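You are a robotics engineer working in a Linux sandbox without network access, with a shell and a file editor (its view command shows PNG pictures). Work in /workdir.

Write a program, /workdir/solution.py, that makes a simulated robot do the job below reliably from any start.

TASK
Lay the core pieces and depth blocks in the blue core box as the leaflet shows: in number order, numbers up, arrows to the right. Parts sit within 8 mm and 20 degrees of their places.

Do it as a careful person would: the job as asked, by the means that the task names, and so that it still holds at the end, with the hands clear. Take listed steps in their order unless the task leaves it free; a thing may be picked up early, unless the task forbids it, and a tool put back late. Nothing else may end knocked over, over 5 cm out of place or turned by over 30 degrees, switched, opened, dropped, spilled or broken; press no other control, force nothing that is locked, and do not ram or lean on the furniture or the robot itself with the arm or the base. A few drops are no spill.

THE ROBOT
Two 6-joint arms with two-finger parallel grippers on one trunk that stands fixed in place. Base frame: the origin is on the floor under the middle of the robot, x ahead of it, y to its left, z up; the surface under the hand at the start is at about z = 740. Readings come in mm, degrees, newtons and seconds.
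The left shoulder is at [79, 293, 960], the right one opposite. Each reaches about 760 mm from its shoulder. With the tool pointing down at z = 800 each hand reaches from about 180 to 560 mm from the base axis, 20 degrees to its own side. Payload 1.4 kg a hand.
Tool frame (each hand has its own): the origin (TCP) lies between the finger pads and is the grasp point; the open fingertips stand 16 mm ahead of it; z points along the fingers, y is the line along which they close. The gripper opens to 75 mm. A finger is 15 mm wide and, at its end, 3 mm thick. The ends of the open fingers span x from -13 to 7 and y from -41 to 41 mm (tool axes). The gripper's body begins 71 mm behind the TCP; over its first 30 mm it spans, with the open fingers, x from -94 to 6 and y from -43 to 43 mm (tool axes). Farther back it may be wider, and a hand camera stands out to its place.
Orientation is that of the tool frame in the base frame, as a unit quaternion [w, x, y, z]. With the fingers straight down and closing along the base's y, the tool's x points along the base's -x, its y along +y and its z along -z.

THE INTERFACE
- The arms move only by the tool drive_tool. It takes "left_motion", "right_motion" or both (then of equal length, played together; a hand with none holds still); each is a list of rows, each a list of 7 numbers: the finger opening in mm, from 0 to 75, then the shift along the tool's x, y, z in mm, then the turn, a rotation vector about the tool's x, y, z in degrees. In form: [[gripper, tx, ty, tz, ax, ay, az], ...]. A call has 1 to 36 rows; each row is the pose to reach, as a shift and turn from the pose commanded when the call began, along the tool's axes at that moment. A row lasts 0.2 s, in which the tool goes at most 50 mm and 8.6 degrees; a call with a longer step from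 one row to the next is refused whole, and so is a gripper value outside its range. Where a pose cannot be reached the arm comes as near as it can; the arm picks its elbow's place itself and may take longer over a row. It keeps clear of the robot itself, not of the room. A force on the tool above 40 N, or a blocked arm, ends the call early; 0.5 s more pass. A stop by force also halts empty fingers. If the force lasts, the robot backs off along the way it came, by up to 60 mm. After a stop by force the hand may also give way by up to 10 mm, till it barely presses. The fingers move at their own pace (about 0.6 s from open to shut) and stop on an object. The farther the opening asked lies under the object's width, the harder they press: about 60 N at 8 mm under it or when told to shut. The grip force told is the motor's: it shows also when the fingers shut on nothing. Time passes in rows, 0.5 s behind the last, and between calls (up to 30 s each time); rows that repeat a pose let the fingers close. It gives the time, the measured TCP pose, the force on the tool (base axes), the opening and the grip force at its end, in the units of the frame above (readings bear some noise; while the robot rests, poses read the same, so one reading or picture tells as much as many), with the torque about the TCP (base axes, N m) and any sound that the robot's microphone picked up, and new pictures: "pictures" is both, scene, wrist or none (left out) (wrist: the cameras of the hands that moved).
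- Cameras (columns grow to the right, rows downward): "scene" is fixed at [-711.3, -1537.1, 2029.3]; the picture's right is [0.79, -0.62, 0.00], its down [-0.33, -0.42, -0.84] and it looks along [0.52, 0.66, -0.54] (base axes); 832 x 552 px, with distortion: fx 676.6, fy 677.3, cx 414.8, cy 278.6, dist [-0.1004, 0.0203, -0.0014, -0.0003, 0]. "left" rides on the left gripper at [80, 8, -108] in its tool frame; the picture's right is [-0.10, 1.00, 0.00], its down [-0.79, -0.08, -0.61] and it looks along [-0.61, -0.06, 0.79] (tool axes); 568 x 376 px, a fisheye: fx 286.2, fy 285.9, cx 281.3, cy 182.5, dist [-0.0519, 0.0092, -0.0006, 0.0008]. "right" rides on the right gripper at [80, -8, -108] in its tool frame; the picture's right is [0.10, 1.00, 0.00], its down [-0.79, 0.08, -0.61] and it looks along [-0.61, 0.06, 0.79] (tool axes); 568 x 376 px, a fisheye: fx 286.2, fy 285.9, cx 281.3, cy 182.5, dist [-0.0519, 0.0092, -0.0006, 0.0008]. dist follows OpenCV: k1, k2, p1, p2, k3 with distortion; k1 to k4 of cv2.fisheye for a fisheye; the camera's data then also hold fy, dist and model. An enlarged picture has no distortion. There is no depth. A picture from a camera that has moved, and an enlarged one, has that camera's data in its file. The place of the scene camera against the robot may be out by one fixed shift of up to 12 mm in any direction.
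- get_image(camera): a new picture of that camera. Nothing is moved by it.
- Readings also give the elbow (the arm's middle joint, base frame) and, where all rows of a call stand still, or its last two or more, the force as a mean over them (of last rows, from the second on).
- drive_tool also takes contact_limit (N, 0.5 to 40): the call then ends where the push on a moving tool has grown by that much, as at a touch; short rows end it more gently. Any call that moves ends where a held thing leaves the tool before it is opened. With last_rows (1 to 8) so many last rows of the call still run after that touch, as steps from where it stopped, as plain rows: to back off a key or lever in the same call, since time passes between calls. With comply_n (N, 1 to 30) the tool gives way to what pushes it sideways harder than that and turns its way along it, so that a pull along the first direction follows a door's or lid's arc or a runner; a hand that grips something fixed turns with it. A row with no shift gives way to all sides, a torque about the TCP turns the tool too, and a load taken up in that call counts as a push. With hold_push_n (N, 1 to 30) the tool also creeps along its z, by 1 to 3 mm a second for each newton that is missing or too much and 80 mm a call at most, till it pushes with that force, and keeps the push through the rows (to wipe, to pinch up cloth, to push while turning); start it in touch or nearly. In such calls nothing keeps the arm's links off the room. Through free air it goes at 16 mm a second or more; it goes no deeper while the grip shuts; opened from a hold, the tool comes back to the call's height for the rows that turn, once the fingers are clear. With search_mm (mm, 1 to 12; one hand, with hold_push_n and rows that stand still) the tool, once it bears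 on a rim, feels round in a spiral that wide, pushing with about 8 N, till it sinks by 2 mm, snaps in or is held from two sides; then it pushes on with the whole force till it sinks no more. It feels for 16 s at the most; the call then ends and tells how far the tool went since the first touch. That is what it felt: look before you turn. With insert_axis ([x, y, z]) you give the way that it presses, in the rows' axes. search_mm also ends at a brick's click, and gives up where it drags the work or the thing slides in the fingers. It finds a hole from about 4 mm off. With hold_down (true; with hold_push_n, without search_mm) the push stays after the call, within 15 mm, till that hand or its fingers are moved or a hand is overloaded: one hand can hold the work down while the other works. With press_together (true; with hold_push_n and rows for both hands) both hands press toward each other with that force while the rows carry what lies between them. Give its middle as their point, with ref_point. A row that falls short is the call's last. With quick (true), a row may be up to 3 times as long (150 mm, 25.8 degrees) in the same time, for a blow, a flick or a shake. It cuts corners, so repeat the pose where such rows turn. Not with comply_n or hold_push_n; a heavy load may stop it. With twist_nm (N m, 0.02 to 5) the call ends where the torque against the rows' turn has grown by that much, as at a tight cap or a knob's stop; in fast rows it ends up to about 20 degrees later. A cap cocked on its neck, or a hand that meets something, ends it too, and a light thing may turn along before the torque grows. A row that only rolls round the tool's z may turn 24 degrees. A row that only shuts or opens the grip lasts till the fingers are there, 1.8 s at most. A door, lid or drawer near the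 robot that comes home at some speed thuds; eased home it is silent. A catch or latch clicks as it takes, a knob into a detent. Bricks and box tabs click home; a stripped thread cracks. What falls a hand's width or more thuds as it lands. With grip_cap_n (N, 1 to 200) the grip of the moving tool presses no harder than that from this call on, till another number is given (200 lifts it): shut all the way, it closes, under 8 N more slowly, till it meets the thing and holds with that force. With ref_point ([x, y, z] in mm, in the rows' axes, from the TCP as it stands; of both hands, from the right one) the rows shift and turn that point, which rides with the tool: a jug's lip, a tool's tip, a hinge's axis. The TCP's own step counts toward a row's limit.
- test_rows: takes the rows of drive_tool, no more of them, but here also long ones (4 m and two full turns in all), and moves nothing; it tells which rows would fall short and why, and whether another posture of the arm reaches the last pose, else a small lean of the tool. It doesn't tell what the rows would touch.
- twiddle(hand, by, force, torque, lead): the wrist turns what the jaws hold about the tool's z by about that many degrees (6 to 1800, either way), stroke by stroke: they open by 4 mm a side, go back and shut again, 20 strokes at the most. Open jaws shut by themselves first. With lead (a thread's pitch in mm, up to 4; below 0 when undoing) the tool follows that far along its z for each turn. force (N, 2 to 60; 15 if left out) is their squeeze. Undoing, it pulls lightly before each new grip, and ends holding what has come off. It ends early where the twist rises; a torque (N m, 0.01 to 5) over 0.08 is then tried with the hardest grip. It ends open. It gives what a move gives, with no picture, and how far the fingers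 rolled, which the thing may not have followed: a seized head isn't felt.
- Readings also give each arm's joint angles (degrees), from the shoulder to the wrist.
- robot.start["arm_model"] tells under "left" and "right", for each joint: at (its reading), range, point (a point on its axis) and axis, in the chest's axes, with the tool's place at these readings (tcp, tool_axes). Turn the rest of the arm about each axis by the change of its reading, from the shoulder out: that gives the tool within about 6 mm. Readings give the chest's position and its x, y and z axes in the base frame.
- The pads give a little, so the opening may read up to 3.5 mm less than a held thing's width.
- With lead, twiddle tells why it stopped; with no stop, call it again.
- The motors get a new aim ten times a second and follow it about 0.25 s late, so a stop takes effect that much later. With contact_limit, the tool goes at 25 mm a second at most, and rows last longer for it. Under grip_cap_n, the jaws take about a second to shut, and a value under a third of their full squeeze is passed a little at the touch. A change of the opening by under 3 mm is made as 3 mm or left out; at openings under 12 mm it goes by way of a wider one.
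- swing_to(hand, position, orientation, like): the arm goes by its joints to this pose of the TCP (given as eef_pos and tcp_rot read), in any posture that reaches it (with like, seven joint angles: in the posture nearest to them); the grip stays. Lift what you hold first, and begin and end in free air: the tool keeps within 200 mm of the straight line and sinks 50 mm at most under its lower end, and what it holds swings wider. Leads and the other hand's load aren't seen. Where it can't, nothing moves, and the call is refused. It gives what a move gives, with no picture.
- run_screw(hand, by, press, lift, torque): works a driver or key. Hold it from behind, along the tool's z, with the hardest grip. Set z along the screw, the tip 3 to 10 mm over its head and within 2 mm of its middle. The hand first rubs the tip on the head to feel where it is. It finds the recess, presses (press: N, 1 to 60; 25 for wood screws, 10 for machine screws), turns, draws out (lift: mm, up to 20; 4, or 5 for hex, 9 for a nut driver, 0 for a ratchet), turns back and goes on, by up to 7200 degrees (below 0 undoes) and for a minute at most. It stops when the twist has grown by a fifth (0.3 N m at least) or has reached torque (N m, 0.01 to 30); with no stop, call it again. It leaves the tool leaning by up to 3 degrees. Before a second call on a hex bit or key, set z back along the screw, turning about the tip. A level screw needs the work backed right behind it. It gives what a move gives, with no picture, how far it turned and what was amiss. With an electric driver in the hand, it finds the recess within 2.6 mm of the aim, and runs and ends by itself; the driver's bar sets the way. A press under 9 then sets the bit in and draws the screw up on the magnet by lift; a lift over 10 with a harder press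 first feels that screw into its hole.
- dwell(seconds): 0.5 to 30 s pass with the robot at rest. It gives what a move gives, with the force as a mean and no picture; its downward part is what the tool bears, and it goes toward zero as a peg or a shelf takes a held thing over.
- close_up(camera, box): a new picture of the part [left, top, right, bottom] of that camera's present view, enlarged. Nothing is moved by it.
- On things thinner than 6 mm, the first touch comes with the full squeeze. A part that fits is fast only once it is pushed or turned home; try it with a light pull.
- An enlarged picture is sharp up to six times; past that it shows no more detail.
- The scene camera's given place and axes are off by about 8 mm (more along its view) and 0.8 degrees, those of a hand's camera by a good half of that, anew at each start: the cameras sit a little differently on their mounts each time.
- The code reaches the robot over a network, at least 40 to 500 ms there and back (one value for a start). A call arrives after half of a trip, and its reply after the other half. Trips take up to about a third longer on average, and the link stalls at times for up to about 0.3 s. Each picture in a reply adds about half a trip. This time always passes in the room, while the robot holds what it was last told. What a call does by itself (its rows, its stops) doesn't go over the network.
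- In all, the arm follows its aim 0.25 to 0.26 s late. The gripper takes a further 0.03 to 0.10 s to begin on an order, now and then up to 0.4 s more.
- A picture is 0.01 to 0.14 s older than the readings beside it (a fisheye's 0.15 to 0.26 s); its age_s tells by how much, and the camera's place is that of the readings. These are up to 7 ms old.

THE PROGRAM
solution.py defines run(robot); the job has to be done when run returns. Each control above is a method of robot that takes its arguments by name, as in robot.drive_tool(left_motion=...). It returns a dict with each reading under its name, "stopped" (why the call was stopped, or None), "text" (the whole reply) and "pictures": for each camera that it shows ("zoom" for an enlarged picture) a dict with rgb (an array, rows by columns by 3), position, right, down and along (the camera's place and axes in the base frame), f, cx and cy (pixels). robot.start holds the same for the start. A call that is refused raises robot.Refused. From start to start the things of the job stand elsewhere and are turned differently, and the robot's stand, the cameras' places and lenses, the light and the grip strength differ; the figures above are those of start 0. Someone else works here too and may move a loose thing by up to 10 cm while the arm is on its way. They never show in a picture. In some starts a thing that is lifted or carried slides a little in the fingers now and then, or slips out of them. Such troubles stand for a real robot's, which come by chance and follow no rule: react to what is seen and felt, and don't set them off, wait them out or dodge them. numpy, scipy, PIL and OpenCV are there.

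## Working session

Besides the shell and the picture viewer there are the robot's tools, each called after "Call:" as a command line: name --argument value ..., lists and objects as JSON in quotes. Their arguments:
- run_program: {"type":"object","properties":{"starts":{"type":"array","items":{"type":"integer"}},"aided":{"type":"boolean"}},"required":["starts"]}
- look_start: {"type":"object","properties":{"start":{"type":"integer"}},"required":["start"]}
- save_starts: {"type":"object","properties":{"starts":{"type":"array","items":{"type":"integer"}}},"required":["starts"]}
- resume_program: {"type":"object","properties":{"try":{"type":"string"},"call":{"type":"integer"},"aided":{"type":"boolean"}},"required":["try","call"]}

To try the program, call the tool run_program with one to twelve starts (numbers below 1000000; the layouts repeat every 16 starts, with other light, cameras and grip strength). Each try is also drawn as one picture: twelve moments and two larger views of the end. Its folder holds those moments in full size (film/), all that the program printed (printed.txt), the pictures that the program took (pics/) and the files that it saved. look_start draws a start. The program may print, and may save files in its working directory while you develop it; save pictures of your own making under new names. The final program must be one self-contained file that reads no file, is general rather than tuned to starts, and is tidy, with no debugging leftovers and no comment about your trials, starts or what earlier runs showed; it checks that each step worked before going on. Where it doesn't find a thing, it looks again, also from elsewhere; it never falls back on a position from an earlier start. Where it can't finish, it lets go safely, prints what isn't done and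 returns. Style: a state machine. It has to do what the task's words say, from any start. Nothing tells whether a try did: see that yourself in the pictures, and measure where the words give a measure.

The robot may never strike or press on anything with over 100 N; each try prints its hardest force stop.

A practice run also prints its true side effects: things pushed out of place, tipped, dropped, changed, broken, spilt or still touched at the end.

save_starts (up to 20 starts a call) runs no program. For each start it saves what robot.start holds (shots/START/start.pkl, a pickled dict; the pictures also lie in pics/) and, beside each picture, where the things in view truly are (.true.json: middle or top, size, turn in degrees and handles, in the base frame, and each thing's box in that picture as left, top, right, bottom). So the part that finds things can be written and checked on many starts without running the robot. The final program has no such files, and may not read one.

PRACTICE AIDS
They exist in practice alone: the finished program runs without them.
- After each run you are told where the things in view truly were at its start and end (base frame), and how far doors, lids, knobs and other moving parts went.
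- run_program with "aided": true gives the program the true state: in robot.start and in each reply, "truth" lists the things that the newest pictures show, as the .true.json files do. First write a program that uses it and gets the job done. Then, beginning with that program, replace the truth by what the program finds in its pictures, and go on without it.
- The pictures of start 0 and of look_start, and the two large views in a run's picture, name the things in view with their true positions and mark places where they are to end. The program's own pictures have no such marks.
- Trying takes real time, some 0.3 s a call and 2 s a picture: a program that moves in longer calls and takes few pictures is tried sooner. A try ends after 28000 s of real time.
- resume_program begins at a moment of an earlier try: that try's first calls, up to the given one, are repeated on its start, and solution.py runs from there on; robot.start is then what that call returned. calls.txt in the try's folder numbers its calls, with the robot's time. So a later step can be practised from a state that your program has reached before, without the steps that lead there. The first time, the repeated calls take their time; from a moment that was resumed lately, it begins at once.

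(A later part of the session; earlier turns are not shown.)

```bash
cd /workdir; ls; wc -l src/*.py; cat build.sh; cat dev/hook.py; cat dev/stop.py
```

```text
build.sh
dev
pics
runs
shots
solution.py
src
start0
   79 src/1_head.py
  144 src/2_geometry.py
  144 src/3_things.py
  188 src/4_arm.py
  193 src/5_view.py
  225 src/6_world.py
  285 src/7_parts.py
  278 src/8_plan.py
  433 src/9_job.py
 1969 total
#!/bin/bash
# build.sh [extra dev files...]
cd /workdir; cat src/[0-9]*.py "$@" > solution.py


# ===== development hook
import pickle, time, traceback
np.set_printoptions(suppress=True, precision=1, linewidth=200)
STOP_AT = None
HACK = None
MAX_CALLS = 1000
_print = print; _trace = []
def print(*a): _trace.append(' '.join(map(str, a)).replace('np.float64', ''))
class Rec:
    def __init__(s, robot): s._r = robot; s.start = robot.start; s.log = [('start', {}, robot.start)]; s.Refused = robot.Refused; s.t = 0; s.notes = []
    def __getattr__(s, n):
        def f(**kw):
            r = getattr(s._r, n)(**kw); s.log.append((n, kw, r)); s.t = r.get('time', s.t)
            if r.get('stopped'): print('   STOPPED', len(s.log) - 1, r['stopped'])
            return r
        return f
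    def save(s):
        out = []
        for n, kw, r in s.log:
            r = dict(r); r['pictures'] = {c: {k: (cv2.imencode('.png', v, [cv2.IMWRITE_PNG_COMPRESSION, 3])[1] if k == 'rgb' else v) for k, v in p.items()} for c, p in (r.get('pictures') or {}).items()}
            out.append((n, kw, r))
        pickle.dump(out, open('log.pkl', 'wb')); pickle.dump(s.notes, open('notes.pkl', 'wb'))
def desc(p):
    if p.pose is None: return p.mark + ':?'
    T = p.pose
    return '%s:%s y%.0f r%.0f p%.0f%s' % (p.mark, T[:3, 3].round(1), np.degrees(np.arctan2(T[1, 0], T[0, 0])), np.degrees(np.arctan2(T[2, 1], T[2, 2])), np.degrees(np.arcsin(T[2, 0])), ('' if p.holder else ' LOOSE') + ' GUESS' * int(p.guessed))
def instrument(job, rec):
    look = job.look; conclude = job.site.conclude; last = {}
    def conclude2(view, fit): last['fit'] = fit; return conclude(view, fit)
    job.site.conclude = conclude2
    def look2(arm, wanted=None):
        before = {p: p.pose for p in job.parts}; t = time.process_time(); bx = job.site.box.pose; d0 = set(job.doubted)
        rec.notes.append((len(rec.log), arm.side, job.site.state.copy(), job.site.covariance.copy(), [job.site.holders.index(h) for h in job.site.placed], [(p.rest, None if p.holder is None else job.site.holders.index(p.holder)) for p in job.parts], (job.parts.index(job.part), job.move.grip) if job.holding else None, None if wanted is None else job.parts.index(wanted), [p.guessed for p in job.parts]))
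        v = look(arm, wanted)
        ch = ['DOUBT ' + p.mark for p in job.doubted - d0] + ([] if v or not job.located else ['NOT SEEN'])
        for p in job.parts:
            if job.holding and p is job.part: continue
            if (before[p] is None) != (p.pose is None) or (p.pose is not None and (norm(difference(p.pose, before[p])[:3]) > 3 or norm(difference(p.pose, before[p])[3:]) > 8)): ch.append(desc(p))
        print('   look', len(rec.log) - 1, arm.side, ('FAILED' if not job.located else 'ASTRAY' if job.astray else '') + str(np.round(list(last['fit'].shares.values()), 2).tolist()), last['fit'].state[43:46], '%.1fs' % (time.process_time() - t), 'BOX MOVED %s' % difference(job.site.box.pose, bx) if norm(difference(job.site.box.pose, bx)) > 2 else '', '; '.join(ch))
        return v
    job.look = look2
    for st in State:
        if st is State.DONE: continue
        def wrap(st, f):
            def g():
                if STOP_AT and STOP_AT(job, st) or len(rec.log) > MAX_CALLS: return State.DONE
                t = time.process_time(); g0 = job.move.grip if job.move else None
                nxt = f(); m = job.move; info = ''
                if nxt is State.APPROACH or st is State.DIVERT:
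                    T = job.part.pose @ m.grip; U = m.target @ m.grip
                    info = '%s | %s cost %.1f %s -> %s r%.0f tool z %s -> %s' % (desc(job.part), m.arm.side, m.cost, 'HOME' if m.final else 'relay', m.target[:3, 3].round(0), roll_of(m.target), (T[:3, 2] * 57.3).round(0)[:2], (U[:3, 2] * 57.3).round(0)[:2])
                elif st is State.GRASP: info = 'gap %.1f grip change %s F %s' % (m.arm.gap, twist(inv(g0) @ m.grip), m.arm.reply[m.arm.side + '_wrist_force'])
                elif st is State.CARRY and nxt is State.LOWER: info = 'gap %.1f grip change %s berth %s' % (m.arm.gap, twist(inv(g0) @ m.grip), np.array([(inv(m.target) @ b)[0, 3] for b in (job.berth.entry, job.berth.passage)]))
                elif nxt is State.RELEASE: info = 'miss %s F %s' % (twist(inv(job.berth.final) @ m.arm.tool @ inv(m.grip)), m.arm.reply[m.arm.side + '_wrist_force'])
                elif st is State.RELEASE: info = desc(job.part) + ('' if job.part.pose is None else ' off %s' % (job.offset(job.part) if m.final else twist(inv(m.target) @ job.part.pose)))
                if info or not (st is State.APPROACH and nxt is State.GRASP or st is State.CHOOSE): print('%d t=%.0f %s>%s %s (%.1fs)' % (len(rec.log) - 1, rec.t, st.name, nxt.name, info, time.process_time() - t))
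                return nxt
            return g
        setattr(job, st.name.lower(), wrap(st, getattr(job, st.name.lower())))
def run(robot):
    rec = Rec(robot); job = Job(rec)
    if HACK: HACK(job)
    instrument(job, rec)
    try: job.run()
    except Exception: print(traceback.format_exc()); _print(traceback.format_exc()[-900:])
    for p in job.parts: print(desc(p), '' if p.pose is None else job.offset(p))
    print([(h.pose[:2, 3], round(np.degrees(np.arctan2(h.pose[1, 0], h.pose[0, 0])), 1)) for h in job.site.found]); print([a.error for a in job.arms])
    open('trace.txt', 'w').write('\n'.join(_trace) + '\n')
    o = np.array([job.offset(p) if p.pose is not None else np.full(6, 99.) for p in job.parts])
    _print('home', sum(map(job.is_home, job.parts)), 'along', o[:, 0].round(0).astype(int).tolist(), 'max', abs(o).max(0), 'moves', sum('>APPROACH' in l for l in _trace), 'failed looks', sum('FAILED' in l for l in _trace), 'stops', sum('STOPPED' in l for l in _trace), 'searches', sum('SEARCH>' in l for l in _trace), 'diverts', sum('DIVERT>' in l for l in _trace), 'calls', len(rec.log), [l for l in _trace if l[:1].isalpha()][:6])
    rec.save()
STOP_AT = lambda job, st: st is State.CHOOSE and sum(job.tries.values()) >= 5
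```

```bash
cd /workdir; cat src/1_head.py src/2_geometry.py src/3_things.py
```

```text
"""Lay the core pieces and depth blocks in the core box, as the leaflet shows.

The hand cameras find the box, the two trays and every part by fitting their edges and
reading the numbers. The same pictures teach the program how far each arm is from where
it is read. A state machine (class Job) then moves one part at a time, by way of a free
channel where one hand cannot do it in one go, and looks after every step.

Lengths are in mm and angles in degrees. A pose is a 4 x 4 matrix. In the frame of the
box, a tray or a part, x runs along the channels (the way of the arrows) and z is up.
"""
from dataclasses import dataclass
from enum import Enum, auto
from itertools import product
from operator import itemgetter

import cv2
import numpy as np
from numpy.linalg import inv, norm
from scipy.spatial.transform import Rotation

TABLE = 740.0
RADIUS = 21.0
BLOCK_TOP = 23.0
RIGHTWARD = -90.0
ROWS = (71.6, 3.6, -64.4)

# The leaflet, in its order: mark, material, row, place along the row, length, end slants.
LEAFLET = (
    ("12.0", "green", 0, -153.5, 24.0, 0, 0),
    ("1", "sandstone", 0, -108.4, 61.2, 0, 0.44),
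    ("2", "sandstone", 0, -31.4, 86.0, 0.44, -0.29),
    ("3", "sandstone", 0, 49.9, 69.2, -0.29, 0.37),
    ("4", "mudstone", 0, 126.4, 77.9, 0.37, 0),
    ("5", "mudstone", 1, -123.8, 82.7, 0, -0.44),
    ("6", "mudstone", 1, -50.8, 57.1, -0.44, 0),
    ("12.4", "yellow", 1, -7.5, 24.0, 0, 0),
    ("7", "limestone", 1, 52.8, 91.3, 0, 0.32),
    ("8", "limestone", 1, 133.2, 64.3, 0.32, 0),
    ("9", "limestone", 2, -129.2, 72.3, 0, -0.37),
    ("10", "shale", 2, -60.8, 59.1, -0.37, 0),
    ("12.7", "orange", 2, -16.5, 24.0, 0, 0),
    ("11", "shale", 2, 40.2, 85.0, 0, 0.49),
    ("12", "shale", 2, 112.2, 52.9, 0.49, 0),
    ("12.9", "pink", 2, 153.5, 24.0, 0, 0),
)

# Pen strokes of the handwriting, for characters 21.5 high, and the arrow on a core piece.
STROKES = {
    "0": "9.5,9 1,0 0,-6.5 6,-8 13.5,-4 9.5,8.5",
    "1": "1.5,8 3,2.5 0,-8.5",
    "2": "1.5,7.5 8.5,8.5 13,5 0,-8.5 15.5,-6.5",
    "3": "0,7 13,8.5 3.5,1 11.5,-2 11,-7 1,-8.5",
    "4": "0,5.5 2,0 11,1.5; 8.5,8.5 5.5,-8",
    "5": "15,6.5 3,7.5 0,3 9.5,-3 8.5,-8 0.5,-7.5",
    "6": "8,9 3,3 0,-7 3,-9 11,-5 9,-1 3.5,-4.5",
    "7": "0,8 9,7.5 10,2 4.5,-8; 1.5,-2 13.5,-0.5",
    "8": "6.5,7.5 2.5,8.5 0,4 7,-5.5 4.5,-9 0.5,-6.5 1.5,-2 11,5 11,8",
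    "9": "9.5,3 0,1.5 0,5 6,9 9,6 6.5,-8",
    ".": "-4,-8 -3.5,-8.5",
}
ARROW = np.array([(2.7, -1.2), (12.2, -1.2), (12.2, -6.8), (21.1, 0), (12.2, 6.8), (12.2, 1.2), (2.7, 1.2)])

# Colours against that of the table: log(red / green), log(blue / green), log brightness.
COLOURS = {
    "table": (0, 0, -0.1),
    "box": (-0.2, 0.5, -0.3),
    "tray": (0.14, 0.09, -0.1),
    "sandstone": (0.36, -0.28, 0),
    "mudstone": (0.62, -0.03, -0.3),
    "limestone": (0.18, 0.03, 0.3),
    "shale": (0.14, 0.15, -0.5),
    "green": (-0.4, -0.34, -0.4),
    "yellow": (0.31, -0.8, 0),
    "orange": (0.65, -0.55, -0.2),
    "pink": (0.48, 0.23, 0.1),
}
WHITE_INK_ON = ("mudstone", "shale")


# ---------------------------------------------------------------------------- geometry


def pose(shift=(0, 0, 0), turn=(0, 0, 0)):
    """The pose, or array of poses, with these shifts and rotation vectors."""
    shift, turn = np.broadcast_arrays(np.asarray(shift, float), np.asarray(turn, float))
    result = np.zeros(shift.shape[:-1] + (4, 4))
    matrices = Rotation.from_rotvec(np.radians(turn).reshape(-1, 3)).as_matrix()
    result[..., :3, :3] = matrices.reshape(shift.shape + (3,))
    result[..., :3, 3] = shift
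    result[..., 3, 3] = 1
    return result


def turned(x=0, y=0, z=0):
    return pose(turn=(x, y, z))


def shifted(x=0, y=0, z=0):
    return pose((x, y, z))


def frame(axes, origin):
    """The pose with these (nearly square) x, y and z axes."""
    result = pose(origin)
    result[:3, :3] = Rotation.from_matrix(np.transpose(axes)).as_matrix()
    return result


def twist(transform):
    """Shift and rotation vector of one pose."""
    return np.r_[transform[:3, 3], Rotation.from_matrix(transform[:3, :3]).as_rotvec(degrees=True)]


def difference(new, old):
    """Shift and rotation vector, in base axes, from one pose to another."""
    return np.r_[new[:3, 3] - old[:3, 3], twist(new @ inv(old))[3:]]


def apply(transform, points):
    return points @ transform[..., :3, :3].swapaxes(-1, -2) + transform[..., :3, 3][..., None, :]


def local(transform, point):
    return (point - transform[:3, 3]) @ transform[:3, :3]


def unit(vectors):
    return vectors / np.maximum(norm(vectors, axis=-1, keepdims=True), 1e-9)


def dot(a, b):
    return (a * b).sum(-1)


def angle_about(axis, a, b):
    return np.degrees(np.arctan2(dot(np.cross(a, b), axis), dot(a, b) - dot(a, axis) * dot(b, axis)))


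def grid(*ranges):
    return np.stack(np.meshgrid(*ranges), -1)


def spaced(a, b, step):
    """Points at about that step on the line from a to b."""
    count = max(1, round(norm(b - a) / step))
    return a + (b - a) * ((np.arange(count) + 0.5) / count)[:, None]


class Prism:
    """A convex (y, z) section drawn along x between two upright, maybe slanted, end faces."""

    def __init__(self, section, start, end, slants=(0, 0), step=5):
        section = np.array(section, float)
        count = len(section)
        self.ends = [np.c_[x + slant * section[:, 0], section] for x, slant in zip((start, end), slants)]
        first, last = self.ends
        sides = np.roll(section, -1, 0) - section
        self.normals = unit(np.vstack([np.c_[np.zeros(count), sides[:, 1], -sides[:, 0]],
                                       (-1, slants[0], 0), (1, -slants[1], 0)]))
        self.offsets = dot(self.normals, np.vstack([first, first[0], last[0]]))
        points, tangents, faces = [], [], []
        for i in range(count):
            j = (i + 1) % count
            for a, b, pair in ((first[i], last[i], ((i - 1) % count, i)),
                               (first[i], first[j], (i, count)), (last[i], last[j], (i, count + 1))):
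                line = spaced(a, b, step)
                points.extend(line)
                tangents.extend([unit(b - a)] * len(line))
                faces.extend([pair] * len(line))
        self.points, self.tangents, self.faces = np.array(points), np.array(tangents), np.array(faces)
        self.sharp = dot(self.normals[self.faces[:, 0]], self.normals[self.faces[:, 1]]) < 0.9

    def edges(self, eye):
        """Points and directions of the outline and of the sharp edges that face the eye."""
        facing = (self.normals @ eye > self.offsets)[self.faces]
        shown = (facing[:, 0] != facing[:, 1]) | (facing[:, 0] & self.sharp)
        return self.points[shown], self.tangents[shown]

    def hides(self, eye, points, grow):
        speed = self.normals @ (points - eye).T
        crossing = (self.offsets + grow - self.normals @ eye)[:, None] / np.where(abs(speed) < 1e-9, 1e-9, speed)
        enters = np.where(speed < -1e-9, crossing, 0).max(0)
        leaves = np.where(speed < -1e-9, 1, crossing).min(0)
        return enters < np.minimum(leaves, 1)

    def distance(self, points):
        return (self.normals @ points.T - self.offsets[:, None]).max(0)


class Body:
    """A rigid thing made of prisms; its pose is None while it is not known."""

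    pose = None

    def __init__(self, prisms):
        self.prisms = prisms
        self.corners = np.vstack([ring for prism in prisms for ring in prism.ends])
        self.low, self.high = self.corners.min(0), self.corners.max(0)
        self.size = norm(self.corners, axis=1).max()

    def edges(self, eye):
        """Points and directions, in the body's frame, of edges seen from an eye in that frame."""
        points, tangents = zip(*(prism.edges(eye) for prism in self.prisms))
        return np.vstack(points), np.vstack(tangents)

    def hides(self, eye, points, grow=0.0):
        """Which of the points the body hides from the eye."""
        eye, points = local(self.pose, eye), local(self.pose, points)
        hidden = norm(np.cross(unit(points - eye), eye), axis=1) < self.size + 2 * abs(grow)
        if hidden.any():
            hidden[hidden] = np.any([prism.hides(eye, points[hidden], grow) for prism in self.prisms], 0)
        return hidden

    def distance(self, points, far=12.0):
        """How far the points lie outside the body, up to far."""
        points = local(self.pose, points)
        near = ((points > self.low - far) & (points < self.high + far)).all(-1)
        result = np.full(near.shape, far)
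        if near.any():
            result[near] = np.min([prism.distance(points[near]) for prism in self.prisms], 0).clip(max=far)
        return result


# ------------------------------------------------------------------------------ things


def slab(x0, x1, y0, y1, height):
    return Prism([(y0, 0), (y1, 0), (y1, height), (y0, height)], x0, x1)


class Holder(Body):
    """The box or a tray: walls round V-shaped channels."""

    def __init__(self, colour, channels, half_length, floor, walls):
        self.colour, self.channels, self.half_length = colour, channels, half_length
        self.seat = floor + RADIUS
        first, last = min(channels) - 34, max(channels) + 34
        ribs = [Prism([(max(y - 22, first), floor), (min(y + 22, last), floor),
                       (min(y + 8.15, last), floor + 14.1), (max(y - 8.15, first), floor + 14.1)],
                      -half_length, half_length) for y in np.arange(first, last + 1, 68)]
        bottom = slab(-half_length - 1, half_length + 1, first - 1, last + 1, floor)
        super().__init__(walls + ribs + [bottom])

    def seat_pose(self, channel, along):
        """The pose of a part that lies in this channel with its number up."""
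        return self.pose @ shifted(along, channel, self.seat)


def core_box():
    walls = [slab(-179.5, 179.5, -111, -97.7, 23.5), slab(-179.5, 179.5, 106, 111, 60),
             slab(-179.5, -167.8, -97.7, 106, 35), slab(167.8, 179.5, -97.7, 106, 35)]
    return Holder("box", ROWS, 167.8, 8.3, walls)


def tray():
    walls = [slab(-124.8, 124.8, -138.7, -136, 17.6), slab(-124.8, 124.8, 136, 138.7, 17.6),
             slab(-124.8, -122.1, -136, 136, 17.6), slab(122.1, 124.8, -136, 136, 17.6)]
    return Holder("tray", (102, 34, -34, -102), 122.1, 4.0, walls)


def written(text, width):
    """The text's strokes, centred and shrunk to that width, and the breadth of the pen."""
    strokes, cursor = [], 0.0
    for character in text:
        glyph = [np.array([point.split(",") for point in stroke.split()], float) + (cursor, 0)
                 for stroke in STROKES[character].split(";")]
        strokes += glyph
        cursor = np.vstack(glyph)[:, 0].max() + 7
    span = cursor - 7
    scale = min(1.0, width / (span + 4.6))
    return [(stroke - (span / 2, 0)) * scale for stroke in strokes], 4.6 * scale


class Part(Body):
    """A core piece or a depth block. Its origin is the middle of its axis."""

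    def __init__(self, mark, material, row, along, length, *slants):
        self.mark, self.material, self.row, self.along, self.length = mark, material, row, along, length
        self.is_block = "." in mark
        self.name = f"depth block {mark}" if self.is_block else f"core piece {mark}"
        self.holder = None
        self.rest = None
        self.last_seen = None
        self.sighted_in = None
        self.guessed = False
        angles = np.radians(np.arange(180, 361, 15) if self.is_block else np.arange(0, 360, 10))
        section = RADIUS * np.c_[np.cos(angles), np.sin(angles)]
        if self.is_block:
            section = np.vstack([section, (RADIUS, BLOCK_TOP), (-RADIUS, BLOCK_TOP)])
        super().__init__([Prism(section, -length / 2, length / 2, slants, step=3)])
        self.surface, self.areas = self.patches()
        self.arrow = ARROW * (min(1.0, length / 59.5), 1)
        self.template = self.draw_mark()

    @property
    def pose(self):
        return self.rest if self.holder is None else self.holder.pose @ self.rest

    @property
    def known(self):
        """Whether the part has a pose that rests on more than its shape."""
        return self.rest is not None and not self.guessed

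    def put(self, where, holder=None):
        """Note where the part is, in which holder it is seated, or (None) that it is lost."""
        self.holder = holder
        self.rest = where if holder is None else inv(holder.pose) @ where

    def skin(self, flat):
        """The points of the marked surface at these (along, across) places."""
        along, across = flat[..., 0], flat[..., 1]
        if self.is_block:
            return np.stack([along, across, np.full_like(along, BLOCK_TOP)], -1)
        return np.stack([along, RADIUS * np.sin(across / RADIUS), RADIUS * np.cos(across / RADIUS)], -1)

    def patches(self):
        """Points spread over the surface, each with its outward area vector."""
        prism = self.prisms[0]
        first, last = (ring[::1 if self.is_block else 2] for ring in prism.ends)
        points, areas = [], []
        for i in range(len(first)):
            side = first[i] - first[i - 1]
            lines = list(zip(spaced(first[i - 1], first[i], 7), spaced(last[i - 1], last[i], 7)))
            for a, b in lines:
                strip = spaced(a, b, 6)
                points.extend(strip)
                areas.extend([np.cross(side, b - a) / len(lines) / len(strip)] * len(strip))
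        for ring, normal in zip(prism.ends, prism.normals[-2:]):
            y, z = grid(np.arange(-18, 19, 6.0), np.arange(-18, 19, 6.0)).reshape(-1, 2).T
            face = np.c_[(normal @ ring[0] - normal[1] * y) / normal[0], y, z]
            face = face[prism.distance(face) < 0.1]
            points.extend(face)
            areas.extend([36 * normal / abs(normal[0])] * len(face))
        return np.array(points), np.array(areas)

    def draw_mark(self):
        """The mark as brightness on the unrolled skin, two pixels to the mm."""
        half = np.array((9, 18) if self.is_block else (24, 13))
        canvas = np.zeros(half[::-1] * 20, np.float32)

        def pixels(points):
            return np.round((points + half) * 10 - 0.5).astype(np.int32)

        if self.is_block:
            strokes, pen = written(self.mark, 29.5)
            strokes = [stroke[:, ::-1] * (-1, 1) - (1, 0) for stroke in strokes]
        else:
            squeeze = self.arrow[0, 0] / ARROW[0, 0]
            strokes, pen = written(self.mark, 21 * squeeze)
            strokes = [stroke - (9.8 * squeeze, 0) for stroke in strokes]
            cv2.fillPoly(canvas, [pixels(self.arrow)], 1)
        cv2.polylines(canvas, [pixels(stroke) for stroke in strokes], False, 1, round(pen * 10))
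        canvas = cv2.resize(canvas, None, fx=0.2, fy=0.2, interpolation=cv2.INTER_AREA)
        return cv2.GaussianBlur(canvas, (0, 0), 1) * (1 if self.material in WHITE_INK_ON else -1)

    def edges(self, eye, with_mark=False):
        points, tangents = super().edges(eye)
        if self.is_block or not with_mark:
            return points, tangents
        sides = list(zip(self.arrow, np.roll(self.arrow, 1, 0)))
        flat = np.vstack([spaced(a, b, 1.5) for a, b in sides])
        ahead = np.vstack([spaced(a, b, 1.5) + unit(b - a) * 0.1 for a, b in sides])
        arrow = self.skin(flat)
        facing = dot(unit(arrow * (0, 1, 1)), unit(eye - arrow)) > 0.3
        return np.vstack([points, arrow[facing]]), np.vstack([tangents, unit(self.skin(ahead) - arrow)[facing]])
```

```bash
cd /workdir; cat src/4_arm.py src/5_view.py
```

```text
# -------------------------------------------------------------------------------- arms

JOINTS = [0, 1, 3, 4, 5, 6]
DOWN = turned(y=180)
FINGERTIP = (6.3, 1.58, 13.5)
PAD = 10.0
# With a straighter elbow than this, the joints' friction reads as a large force.
LEAST_BEND = 18.0
# One finger, with y counted from its pad, and the palm and the camera behind it (tool axes).
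FINGER = np.array([(6.5, 0, 15), (6.5, 3, 15), (-5.5, 0, 15), (-5.5, 3, 15),
                   (9, 0, -60), (9, 21, -60), (-58, 0, -60), (-58, 21, -60)], float)
PALM = grid((-94, 8), (-44, 44), (-68, -90)).reshape(-1, 3)
CAMERA_BODY = grid((55, 105), (-30, 30), (-85, -115)).reshape(-1, 3)


class Chain:
    """The joints of one arm; both directions work on whole arrays."""

    def __init__(self, start, side):
        model = start["arm_model"][side]
        chest = frame(start["chest axes"], start["chest position"])
        self.rest = np.array(model["at"], float)[JOINTS]
        self.limits = np.array(model["range"], float)[JOINTS]
        self.points = apply(chest, np.array(model["point"], float)[JOINTS])
        self.axes = unit(np.array(model["axis"], float)[JOINTS] @ chest[:3, :3].T)
        self.tool = chest @ frame(model["tool_axes"], model["tcp"])
        self.wrist = self.points[5] + self.axes[5] * (self.axes[5] @ (self.points[4] - self.points[5]))
        self.upper, self.fore = np.diff(self.points[1:4], axis=0)
        self.bend = angle_about(self.axes[1], self.upper, self.fore)
        self.limits[2, 0] = self.rest[2] - self.bend + LEAST_BEND

    def hinge(self, joint, angle):
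        turn = pose(turn=np.multiply.outer(angle, self.axes[joint]))
        turn[..., :3, 3] = self.points[joint] - turn[..., :3, :3] @ self.points[joint]
        return turn

    def forward(self, angles):
        tool = self.tool
        for joint in reversed(range(6)):
            tool = self.hinge(joint, angles[..., joint] - self.rest[joint]) @ tool
        return tool

    def solve(self, tool):
        """Joint angles with the elbow up; out of reach, the elbow comes out straight."""
        base, pitch, _, _, swing, roll = self.axes
        motion = tool @ inv(self.tool)
        wrist = motion[..., :3, :3] @ self.wrist + motion[..., :3, 3]
        q1 = angle_about(base, self.wrist - self.points[0], wrist - self.points[0])
        motion = self.hinge(0, -q1) @ motion
        pointing = motion[..., :3, :3] @ roll
        total = angle_about(pitch, np.cross(pitch, roll), np.cross(pitch, pointing))
        rest = self.hinge(1, -total)[..., :3, :3] @ motion[..., :3, :3]
        q5 = angle_about(swing, roll, rest @ roll)
        q6 = angle_about(roll, swing, self.hinge(4, -q5)[..., :3, :3] @ rest @ swing)
        span = (motion[..., :3, :3] @ self.wrist + motion[..., :3, 3] - self.points[1]
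                - self.hinge(1, total)[..., :3, :3] @ (self.wrist - self.points[3]))
        upper, fore = norm(self.upper), norm(self.fore)
        cosine = (dot(span, span) - upper ** 2 - fore ** 2) / (2 * upper * fore)
        q3 = np.degrees(np.arccos(cosine.clip(-1, 1))) - self.bend
        q2 = angle_about(pitch, self.upper + self.hinge(2, q3)[..., :3, :3] @ self.fore, span)
        return (np.stack([q1, q2, q3, total - q2 - q3, q5, q6], -1) + self.rest + 180) % 360 - 180

    def eased(self, angles):
        """The angles with the elbow bent enough: the tool keeps its attitude, but may fall a little short."""
        lack = (self.limits[2, 0] - angles[..., 2]).clip(0)
        return angles + np.multiply.outer(lack, (0, -0.5, 1, -0.5, 0, 0))

    def margin(self, angles):
        """How far the joint nearest to a limit stays from it."""
        return np.minimum(angles - self.limits[:, 0], self.limits[:, 1] - angles).min(-1)


class Arm:
    """One arm. Its methods take true tool poses and undo the arm's error.

    The error has 17 numbers: six joint offsets, shift and lean of the shoulder, and
    shift and turn of the camera on its mount.
    """

    ERROR_MEAN = np.r_[0, 1, np.zeros(8), -1, np.zeros(6)]
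    ERROR_SPREAD = np.array([1.5, 1.5, 1.5, 3, 2.5, 2.5, 12, 8, 6, 0.3, 0.3, 4, 4, 6, 0.6, 0.6, 0.6])

    def __init__(self, robot, side):
        self.robot, self.side = robot, side
        self.sign = 1 if side == "left" else -1
        self.chain = Chain(robot.start, side)
        self.mount = frame([(-0.097 * self.sign, 0.995, 0), (-0.787, -0.077 * self.sign, -0.612),
                            (-0.609, -0.06 * self.sign, 0.791)], (79.8, 7.8 * self.sign, -107.5))
        self.error = self.ERROR_MEAN.copy()
        self.drift = np.eye(4)
        self.reply = robot.start
        self.opening = 75.0
        self.knows_fingers = False

    @property
    def gap(self):
        return self.reply[self.side + "_finger_gap"]

    @property
    def reading(self):
        w, x, y, z = self.reply[self.side + "_tcp_rot"]
        return frame(Rotation.from_quat((x, y, z, w)).as_matrix().T, self.reply[self.side + "_eef_pos"])

    @property
    def tool(self):
        """The true pose of the tool."""
        return self.drift @ self.tool_at(self.chain.solve(self.reading), self.error)

    def fingertips(self):
        tip = np.array(FINGERTIP) + (0, self.gap / 2, 0)
        return np.array([tip * (1, -1, 1), tip])

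    def shoulder(self, error):
        pivot = self.chain.points[0]
        return pose(pivot + error[6:9], (error[9], error[10], 0)) @ pose(-pivot)

    def tool_at(self, angles, error):
        return self.shoulder(error) @ self.chain.forward(angles + error[:6])

    def camera_mount(self, error):
        return self.mount @ pose(error[11:14], error[14:17])

    def angles_for(self, tools):
        """The joint readings at which the tool truly has these poses."""
        return self.chain.solve(inv(self.shoulder(self.error)) @ tools) - self.error[:6]

    def follow(self, tools, **options):
        """Drive through the poses, one a row. Tells whether nothing stopped the arm."""
        readings = self.chain.forward(self.chain.eased(self.angles_for(inv(self.drift) @ np.array(tools))))
        origin = self.chain.forward(self.chain.solve(self.reading))
        for first in range(0, len(readings), 36):
            batch = readings[first:first + 36]
            rows = [[self.opening] + twist(inv(origin) @ reading).tolist() for reading in batch]
            self.reply = self.robot.drive_tool(**{self.side + "_motion": rows}, **options)
            if self.reply["stopped"]:
                return False
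            origin = batch[-1]
        return True

    def move(self, *waypoints, step=15.0, **options):
        """Go in straight lines through the waypoints."""
        rows, here = [], self.tool
        for waypoint in waypoints:
            change = twist(inv(here) @ waypoint)
            count = int(max(norm(change[:3]) / step, norm(change[3:]) / 4)) + 1
            shares = np.linspace(0, 1, count + 1)[1:, None]
            rows.extend(here @ pose(shares * change[:3], shares * change[3:]))
            here = waypoint
        return self.follow(rows + [here], **options)

    def settle(self, target, tolerance=1.0, **options):
        """Take up what the soft joints have left between the tool and the target."""
        for _ in range(3):
            miss = difference(target, self.tool)
            if norm(miss[:3]) < tolerance and norm(miss[3:]) < tolerance:
                break
            if not self.move(target, **options):
                return False
        return True

    def travel(self, target, height):
        """Rise to that height, cross over to the target, and come down on it."""
        here = self.tool
        start, end = (shifted(z=max(0.0, height - tool[2, 3])) @ tool for tool in (here, target))
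        first, last = self.angles_for(np.array([start, end]))
        count = int(max(norm(end[:3, 3] - start[:3, 3]) / 22, abs(last - first).max() / 5,
                        abs(last - first).sum() / 7)) + 2
        shares = (1 - np.cos(np.linspace(0, np.pi, count + 1)[1:, None])) / 4
        shares += np.linspace(0, 0.5, count + 1)[1:, None]
        crossing = self.tool_at(first + shares * (last - first), self.error)
        # It is the wrist that goes in a straight line, so the way is in reach if both its ends are.
        wrist = local(self.chain.tool, self.chain.wrist)
        crossing[:, :3, 3] = start[:3, 3] + shares * (end[:3, 3] - start[:3, 3])
        swerve = (start[:3, :3] + shares[..., None] * (end[:3, :3] - start[:3, :3]) - crossing[:, :3, :3]) @ wrist
        crossing[:, :2, 3] += swerve[:, :2]
        rise = [shifted(z=z) @ here for z in np.arange(0, start[2, 3] - here[2, 3], 15)[1:]]
        fall = [shifted(z=-z) @ end for z in np.arange(0, end[2, 3] - target[2, 3], 12)[1:]]
        self.drift = np.eye(4)
        return self.follow(rise + [start] + list(crossing) + fall + [target, target])

    def set_fingers(self, opening):
        self.opening = float(opening)
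        self.reply = self.robot.drive_tool(**{self.side + "_motion": [[self.opening] + [0.0] * 6] * 3})

    def picture(self, box):
        return self.robot.close_up(camera=self.side, box=box)["pictures"]["zoom"]


# ---------------------------------------------------------------------------- pictures

WIDE = [84, 0, 484, 200]
FINGERTIPS = [150, 110, 420, 330]
SIGHT = 560.0


def blurred(image, sigma):
    return cv2.GaussianBlur(image.astype(np.float32), (0, 0), sigma)


def filled(mask):
    """The mask with its cracks and holes closed."""
    closed = cv2.morphologyEx(mask.astype(np.uint8), cv2.MORPH_CLOSE, np.ones((5, 5)))
    outlines = cv2.findContours(closed, cv2.RETR_EXTERNAL, cv2.CHAIN_APPROX_SIMPLE)[0]
    return cv2.drawContours(closed, outlines, -1, 1, cv2.FILLED).astype(np.float32)


def largest_hull(mask):
    """The convex hull of the mask's largest patch, as a mask."""
    outlines = cv2.findContours(mask.astype(np.uint8), cv2.RETR_EXTERNAL, cv2.CHAIN_APPROX_SIMPLE)[0]
    if not outlines:
        return mask
    return cv2.fillConvexPoly(np.zeros_like(mask), cv2.convexHull(max(outlines, key=cv2.contourArea)), 1)


def lookup(image, pixels):
    """The image's values at these pixels; zero outside it."""
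    flat = pixels.reshape(-1, 2).astype(np.float32).clip(-9, 9999)
    padded = np.pad(flat, ((0, 256 - len(flat) % 256), (0, 0))).reshape(-1, 256, 2)
    values = cv2.remap(image, padded, None, cv2.INTER_LINEAR)
    return values.reshape((-1,) + image.shape[2:])[:len(flat)].reshape(pixels.shape[:-1] + image.shape[2:])


def classify(rgb):
    """For each pixel the index of its colour in COLOURS, with the table as the reference."""
    logs = np.log(blurred(rgb, 1.2) + 8)
    shades = np.stack([logs[..., 0] - logs[..., 1], logs[..., 2] - logs[..., 1], logs.mean(-1)], -1)
    samples = shades[::4, ::4][shades[::4, ::4, 2] > 4.2]
    table = np.array([-0.16, -0.15, 4.85])
    for radius in (0.1, 0.08, 0.05, 0.05, 0.04):
        near = norm(samples[:, :2] - table[:2], axis=1) < radius
        if near.sum() > 50:
            table = np.median(samples[near], 0)
    weights = np.array([1, 1, 0.14])
    colours = ((np.array(list(COLOURS.values())) + table) * weights).astype(np.float32)
    return ((shades * weights.astype(np.float32)) @ colours.T - dot(colours, colours) / 2).argmax(-1)


class View:
    """An enlarged, undistorted picture of a hand camera."""

    def __init__(self, arm, picture):
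        self.arm, self.rgb = arm, picture["rgb"]
        self.focal, self.centre = picture["f"], np.array([picture["cx"], picture["cy"]])
        self.image = np.log(blurred(self.rgb, 0.7) + 25)
        self.labels = classify(self.rgb)
        reading = frame([picture[axis] for axis in ("right", "down", "along")], picture["position"])
        self.angles = arm.chain.solve(reading @ inv(arm.mount))
        self.pose = arm.camera_mount(arm.error)
        self.free = np.pad(np.ones(np.array(self.labels.shape) - 6, np.float32), 3)
        finger = FINGER + (0, arm.gap / 2, 0)
        doubt = 2 if arm.knows_fingers else 7
        for corners in (finger, finger * (1, -1, 1), PALM):
            grown = (corners[:, None] + doubt * np.vstack([np.eye(3), -np.eye(3)])).reshape(-1, 3)
            self.paint(self.free, grown, 0)
        self.pose = arm.tool_at(self.angles, arm.error) @ self.pose

    @property
    def eye(self):
        return self.pose[:3, 3]

    def project(self, points):
        seen = local(self.pose, points)
        return self.focal * seen[..., :2] / np.maximum(seen[..., 2:], 1) + self.centre

    def paint(self, image, corners, value):
        hull = cv2.convexHull(self.project(corners).clip(-4000, 4000).round().astype(np.int32))
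        cv2.fillConvexPoly(image, hull, value)

    def showing(self, *colours):
        return np.isin(self.labels, [list(COLOURS).index(colour) for colour in colours]).astype(np.float32)

    def sees(self, points, obstacles):
        """Which points are in the picture and hidden by neither the hand nor an obstacle."""
        seen = (lookup(self.free, self.project(points)) > 0.99) & (norm(points - self.eye, axis=1) < SIGHT)
        nearer = points + unit(self.eye - points)
        for body in obstacles:
            if seen.any():
                seen[seen] = ~body.hides(self.eye, nearer[seen], 1.0 if isinstance(body, Part) else -0.1)
        return seen

    def over_table(self, holders):
        """The part of the picture that the table and the holders take up."""
        cloth = cv2.erode(self.showing("table"), np.ones((13, 13)))
        pixels = [np.argwhere(cloth)[:, ::-1]]
        for holder in holders:
            corners = apply(holder.pose, np.vstack([holder.corners, holder.corners + (0, 0, 40)]))
            pixels.append(self.project(corners[local(self.pose, corners)[:, 2] > 30]))
        region = np.zeros_like(self.free)
        cv2.fillConvexPoly(region, cv2.convexHull(np.vstack(pixels).round().astype(np.int32)), 1)
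        return region

    def edges(self, body, where, obstacles, **options):
        """The edge points and directions that should show of the body at that pose."""
        points, tangents = body.edges(local(where, self.eye), **options)
        points, tangents = apply(where, points), tangents @ where[:3, :3].T
        seen = self.sees(points, obstacles)
        return points[seen], tangents[seen]

    def across(self, points, tangents):
        """Pixels of edge points, with unit vectors along and across the edge."""
        pixels = self.project(points)
        along = unit(self.project(points + tangents * 0.5) - pixels)
        return pixels, along, along[:, ::-1] * (1, -1)

    def match_edges(self, points, tangents, reach):
        """For each edge point the pixel of the likeliest step in colour, the normal, and whether found."""
        pixels, along, normals = self.across(points, tangents)
        offsets = np.arange(-reach - 1, reach + 1.1, 0.5)
        lines = pixels[:, None] + offsets[:, None] * normals[:, None]
        profile = sum(lookup(self.image, lines + side * along[:, None]) for side in (-1.5, 0, 1.5)) / 3
        step = norm(profile[:, 2:] - profile[:, :-2], axis=2)
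        before, middle, after, offsets = step[:, :-2], step[:, 1:-1], step[:, 2:], offsets[2:-2]
        peaks = (middle >= before) & (middle > after) & (middle > 0.025)
        merit = peaks * (np.minimum(middle, 0.12) + 0.1 * middle) * np.exp(-(offsets / reach) ** 2)
        best = np.arange(len(points)), merit.argmax(1)
        curve = np.minimum(before[best] - 2 * middle[best] + after[best], -1e-6)
        offset = offsets[best[1]] + (0.25 * (before[best] - after[best]) / curve).clip(-0.5, 0.5)
        return pixels + offset[:, None] * normals, normals, peaks.any(1)

    def match_outline(self, points, tangents, region, reach):
        """Like match_edges, for an outline that has the region on the side opposite its normals."""
        pixels, _, normals = self.across(points, tangents)
        band = 8
        offsets = np.arange(-reach - band, reach + band + 1.0)
        lines = pixels[:, None] + offsets[:, None] * normals[:, None]
        inside = np.cumsum(lookup(region, lines), 1)
        hidden = np.cumsum(lookup(self.free, lines) < 0.99, 1)
        step = (2 * inside[:, band:-band] - inside[:, :-2 * band] - inside[:, 2 * band:]) / band
        step[hidden[:, 2 * band:] > hidden[:, :-2 * band]] = 0
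        offsets = offsets[band:-band]
        best = (step * np.exp(-0.5 * (offsets / reach) ** 2)).argmax(1)
        return pixels + (offsets[best, None] + 0.5) * normals, normals, step[np.arange(len(points)), best] > 0.5

    def misfit(self, points, pixels, normals):
        """How far the pixels lie from the points' images along the normals, and the gradient of that."""
        seen = local(self.pose, points)
        slope = np.c_[normals, -dot(normals, seen[:, :2]) / seen[:, 2]] * self.focal / seen[:, 2:]
        return dot(pixels - self.project(points), normals), slope @ self.pose[:3, :3].T

    def agreement(self, points, tangents):
        """The share of the edge points at which the picture has an edge."""
        pixels, normals, found = self.match_edges(points, tangents, 3)
        misses = self.misfit(points, pixels, normals)[0]
        return (found * np.exp(-0.5 * (misses / 1.1) ** 2)).sum() / max(len(points), 1)

    def from_above(self, image, height, step):
        """The image as a map of a level plane, and the places of its cells."""
        places = grid(np.arange(60.0, 800, step), np.arange(-760.0, 760, step), [height])[:, :, 0]
        near = norm(places - self.eye, axis=-1) < 1.3 * SIGHT
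        return lookup(image * self.free, self.project(places)) * near, places

    def fingertips(self):
        """The pixels of both fingertips, left to right, as seen against the blue box."""
        blue = cv2.resize(self.rgb[..., 2].astype(np.float32), None, fx=4, fy=4, interpolation=cv2.INTER_CUBIC)
        mount = self.arm.camera_mount(self.arm.error)
        tips = []
        for tip in self.arm.fingertips():
            column, row = (self.project(local(mount, tip) @ self.pose[:3, :3].T + self.eye) * 4).astype(int)
            left, top = column - 200, row - 200
            window = blue[top:top + 480, left:left + 400]
            level = (np.percentile(window[-60:], 10) + np.percentile(window[:60], 30)) / 2
            _, regions, stats, _ = cv2.connectedComponentsWithStats((window < level).astype(np.uint8))
            if len(stats) < 2:
                return None
            rows, columns = np.nonzero(regions == 1 + stats[1:, cv2.CC_STAT_AREA].argmax())
            point = columns[rows < rows.min() + 16]
            if rows.min() == 0 or np.ptp(point) > 70:
                return None
            tips.append(((left + point.mean() + 0.5) / 4 - 0.5, (top + rows.min()) / 4 - 0.5))
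        return np.array(tips)


def twist_rows(points, gradients, pivot):
    """How misfits change with a shift of the points and a turn of them about the pivot."""
    return np.c_[gradients, np.radians(np.cross(points - pivot, gradients))]


def trust(misses, reach):
    return 1 / (1 + (misses / max(0.5, reach / 3)) ** 2) ** 2
```

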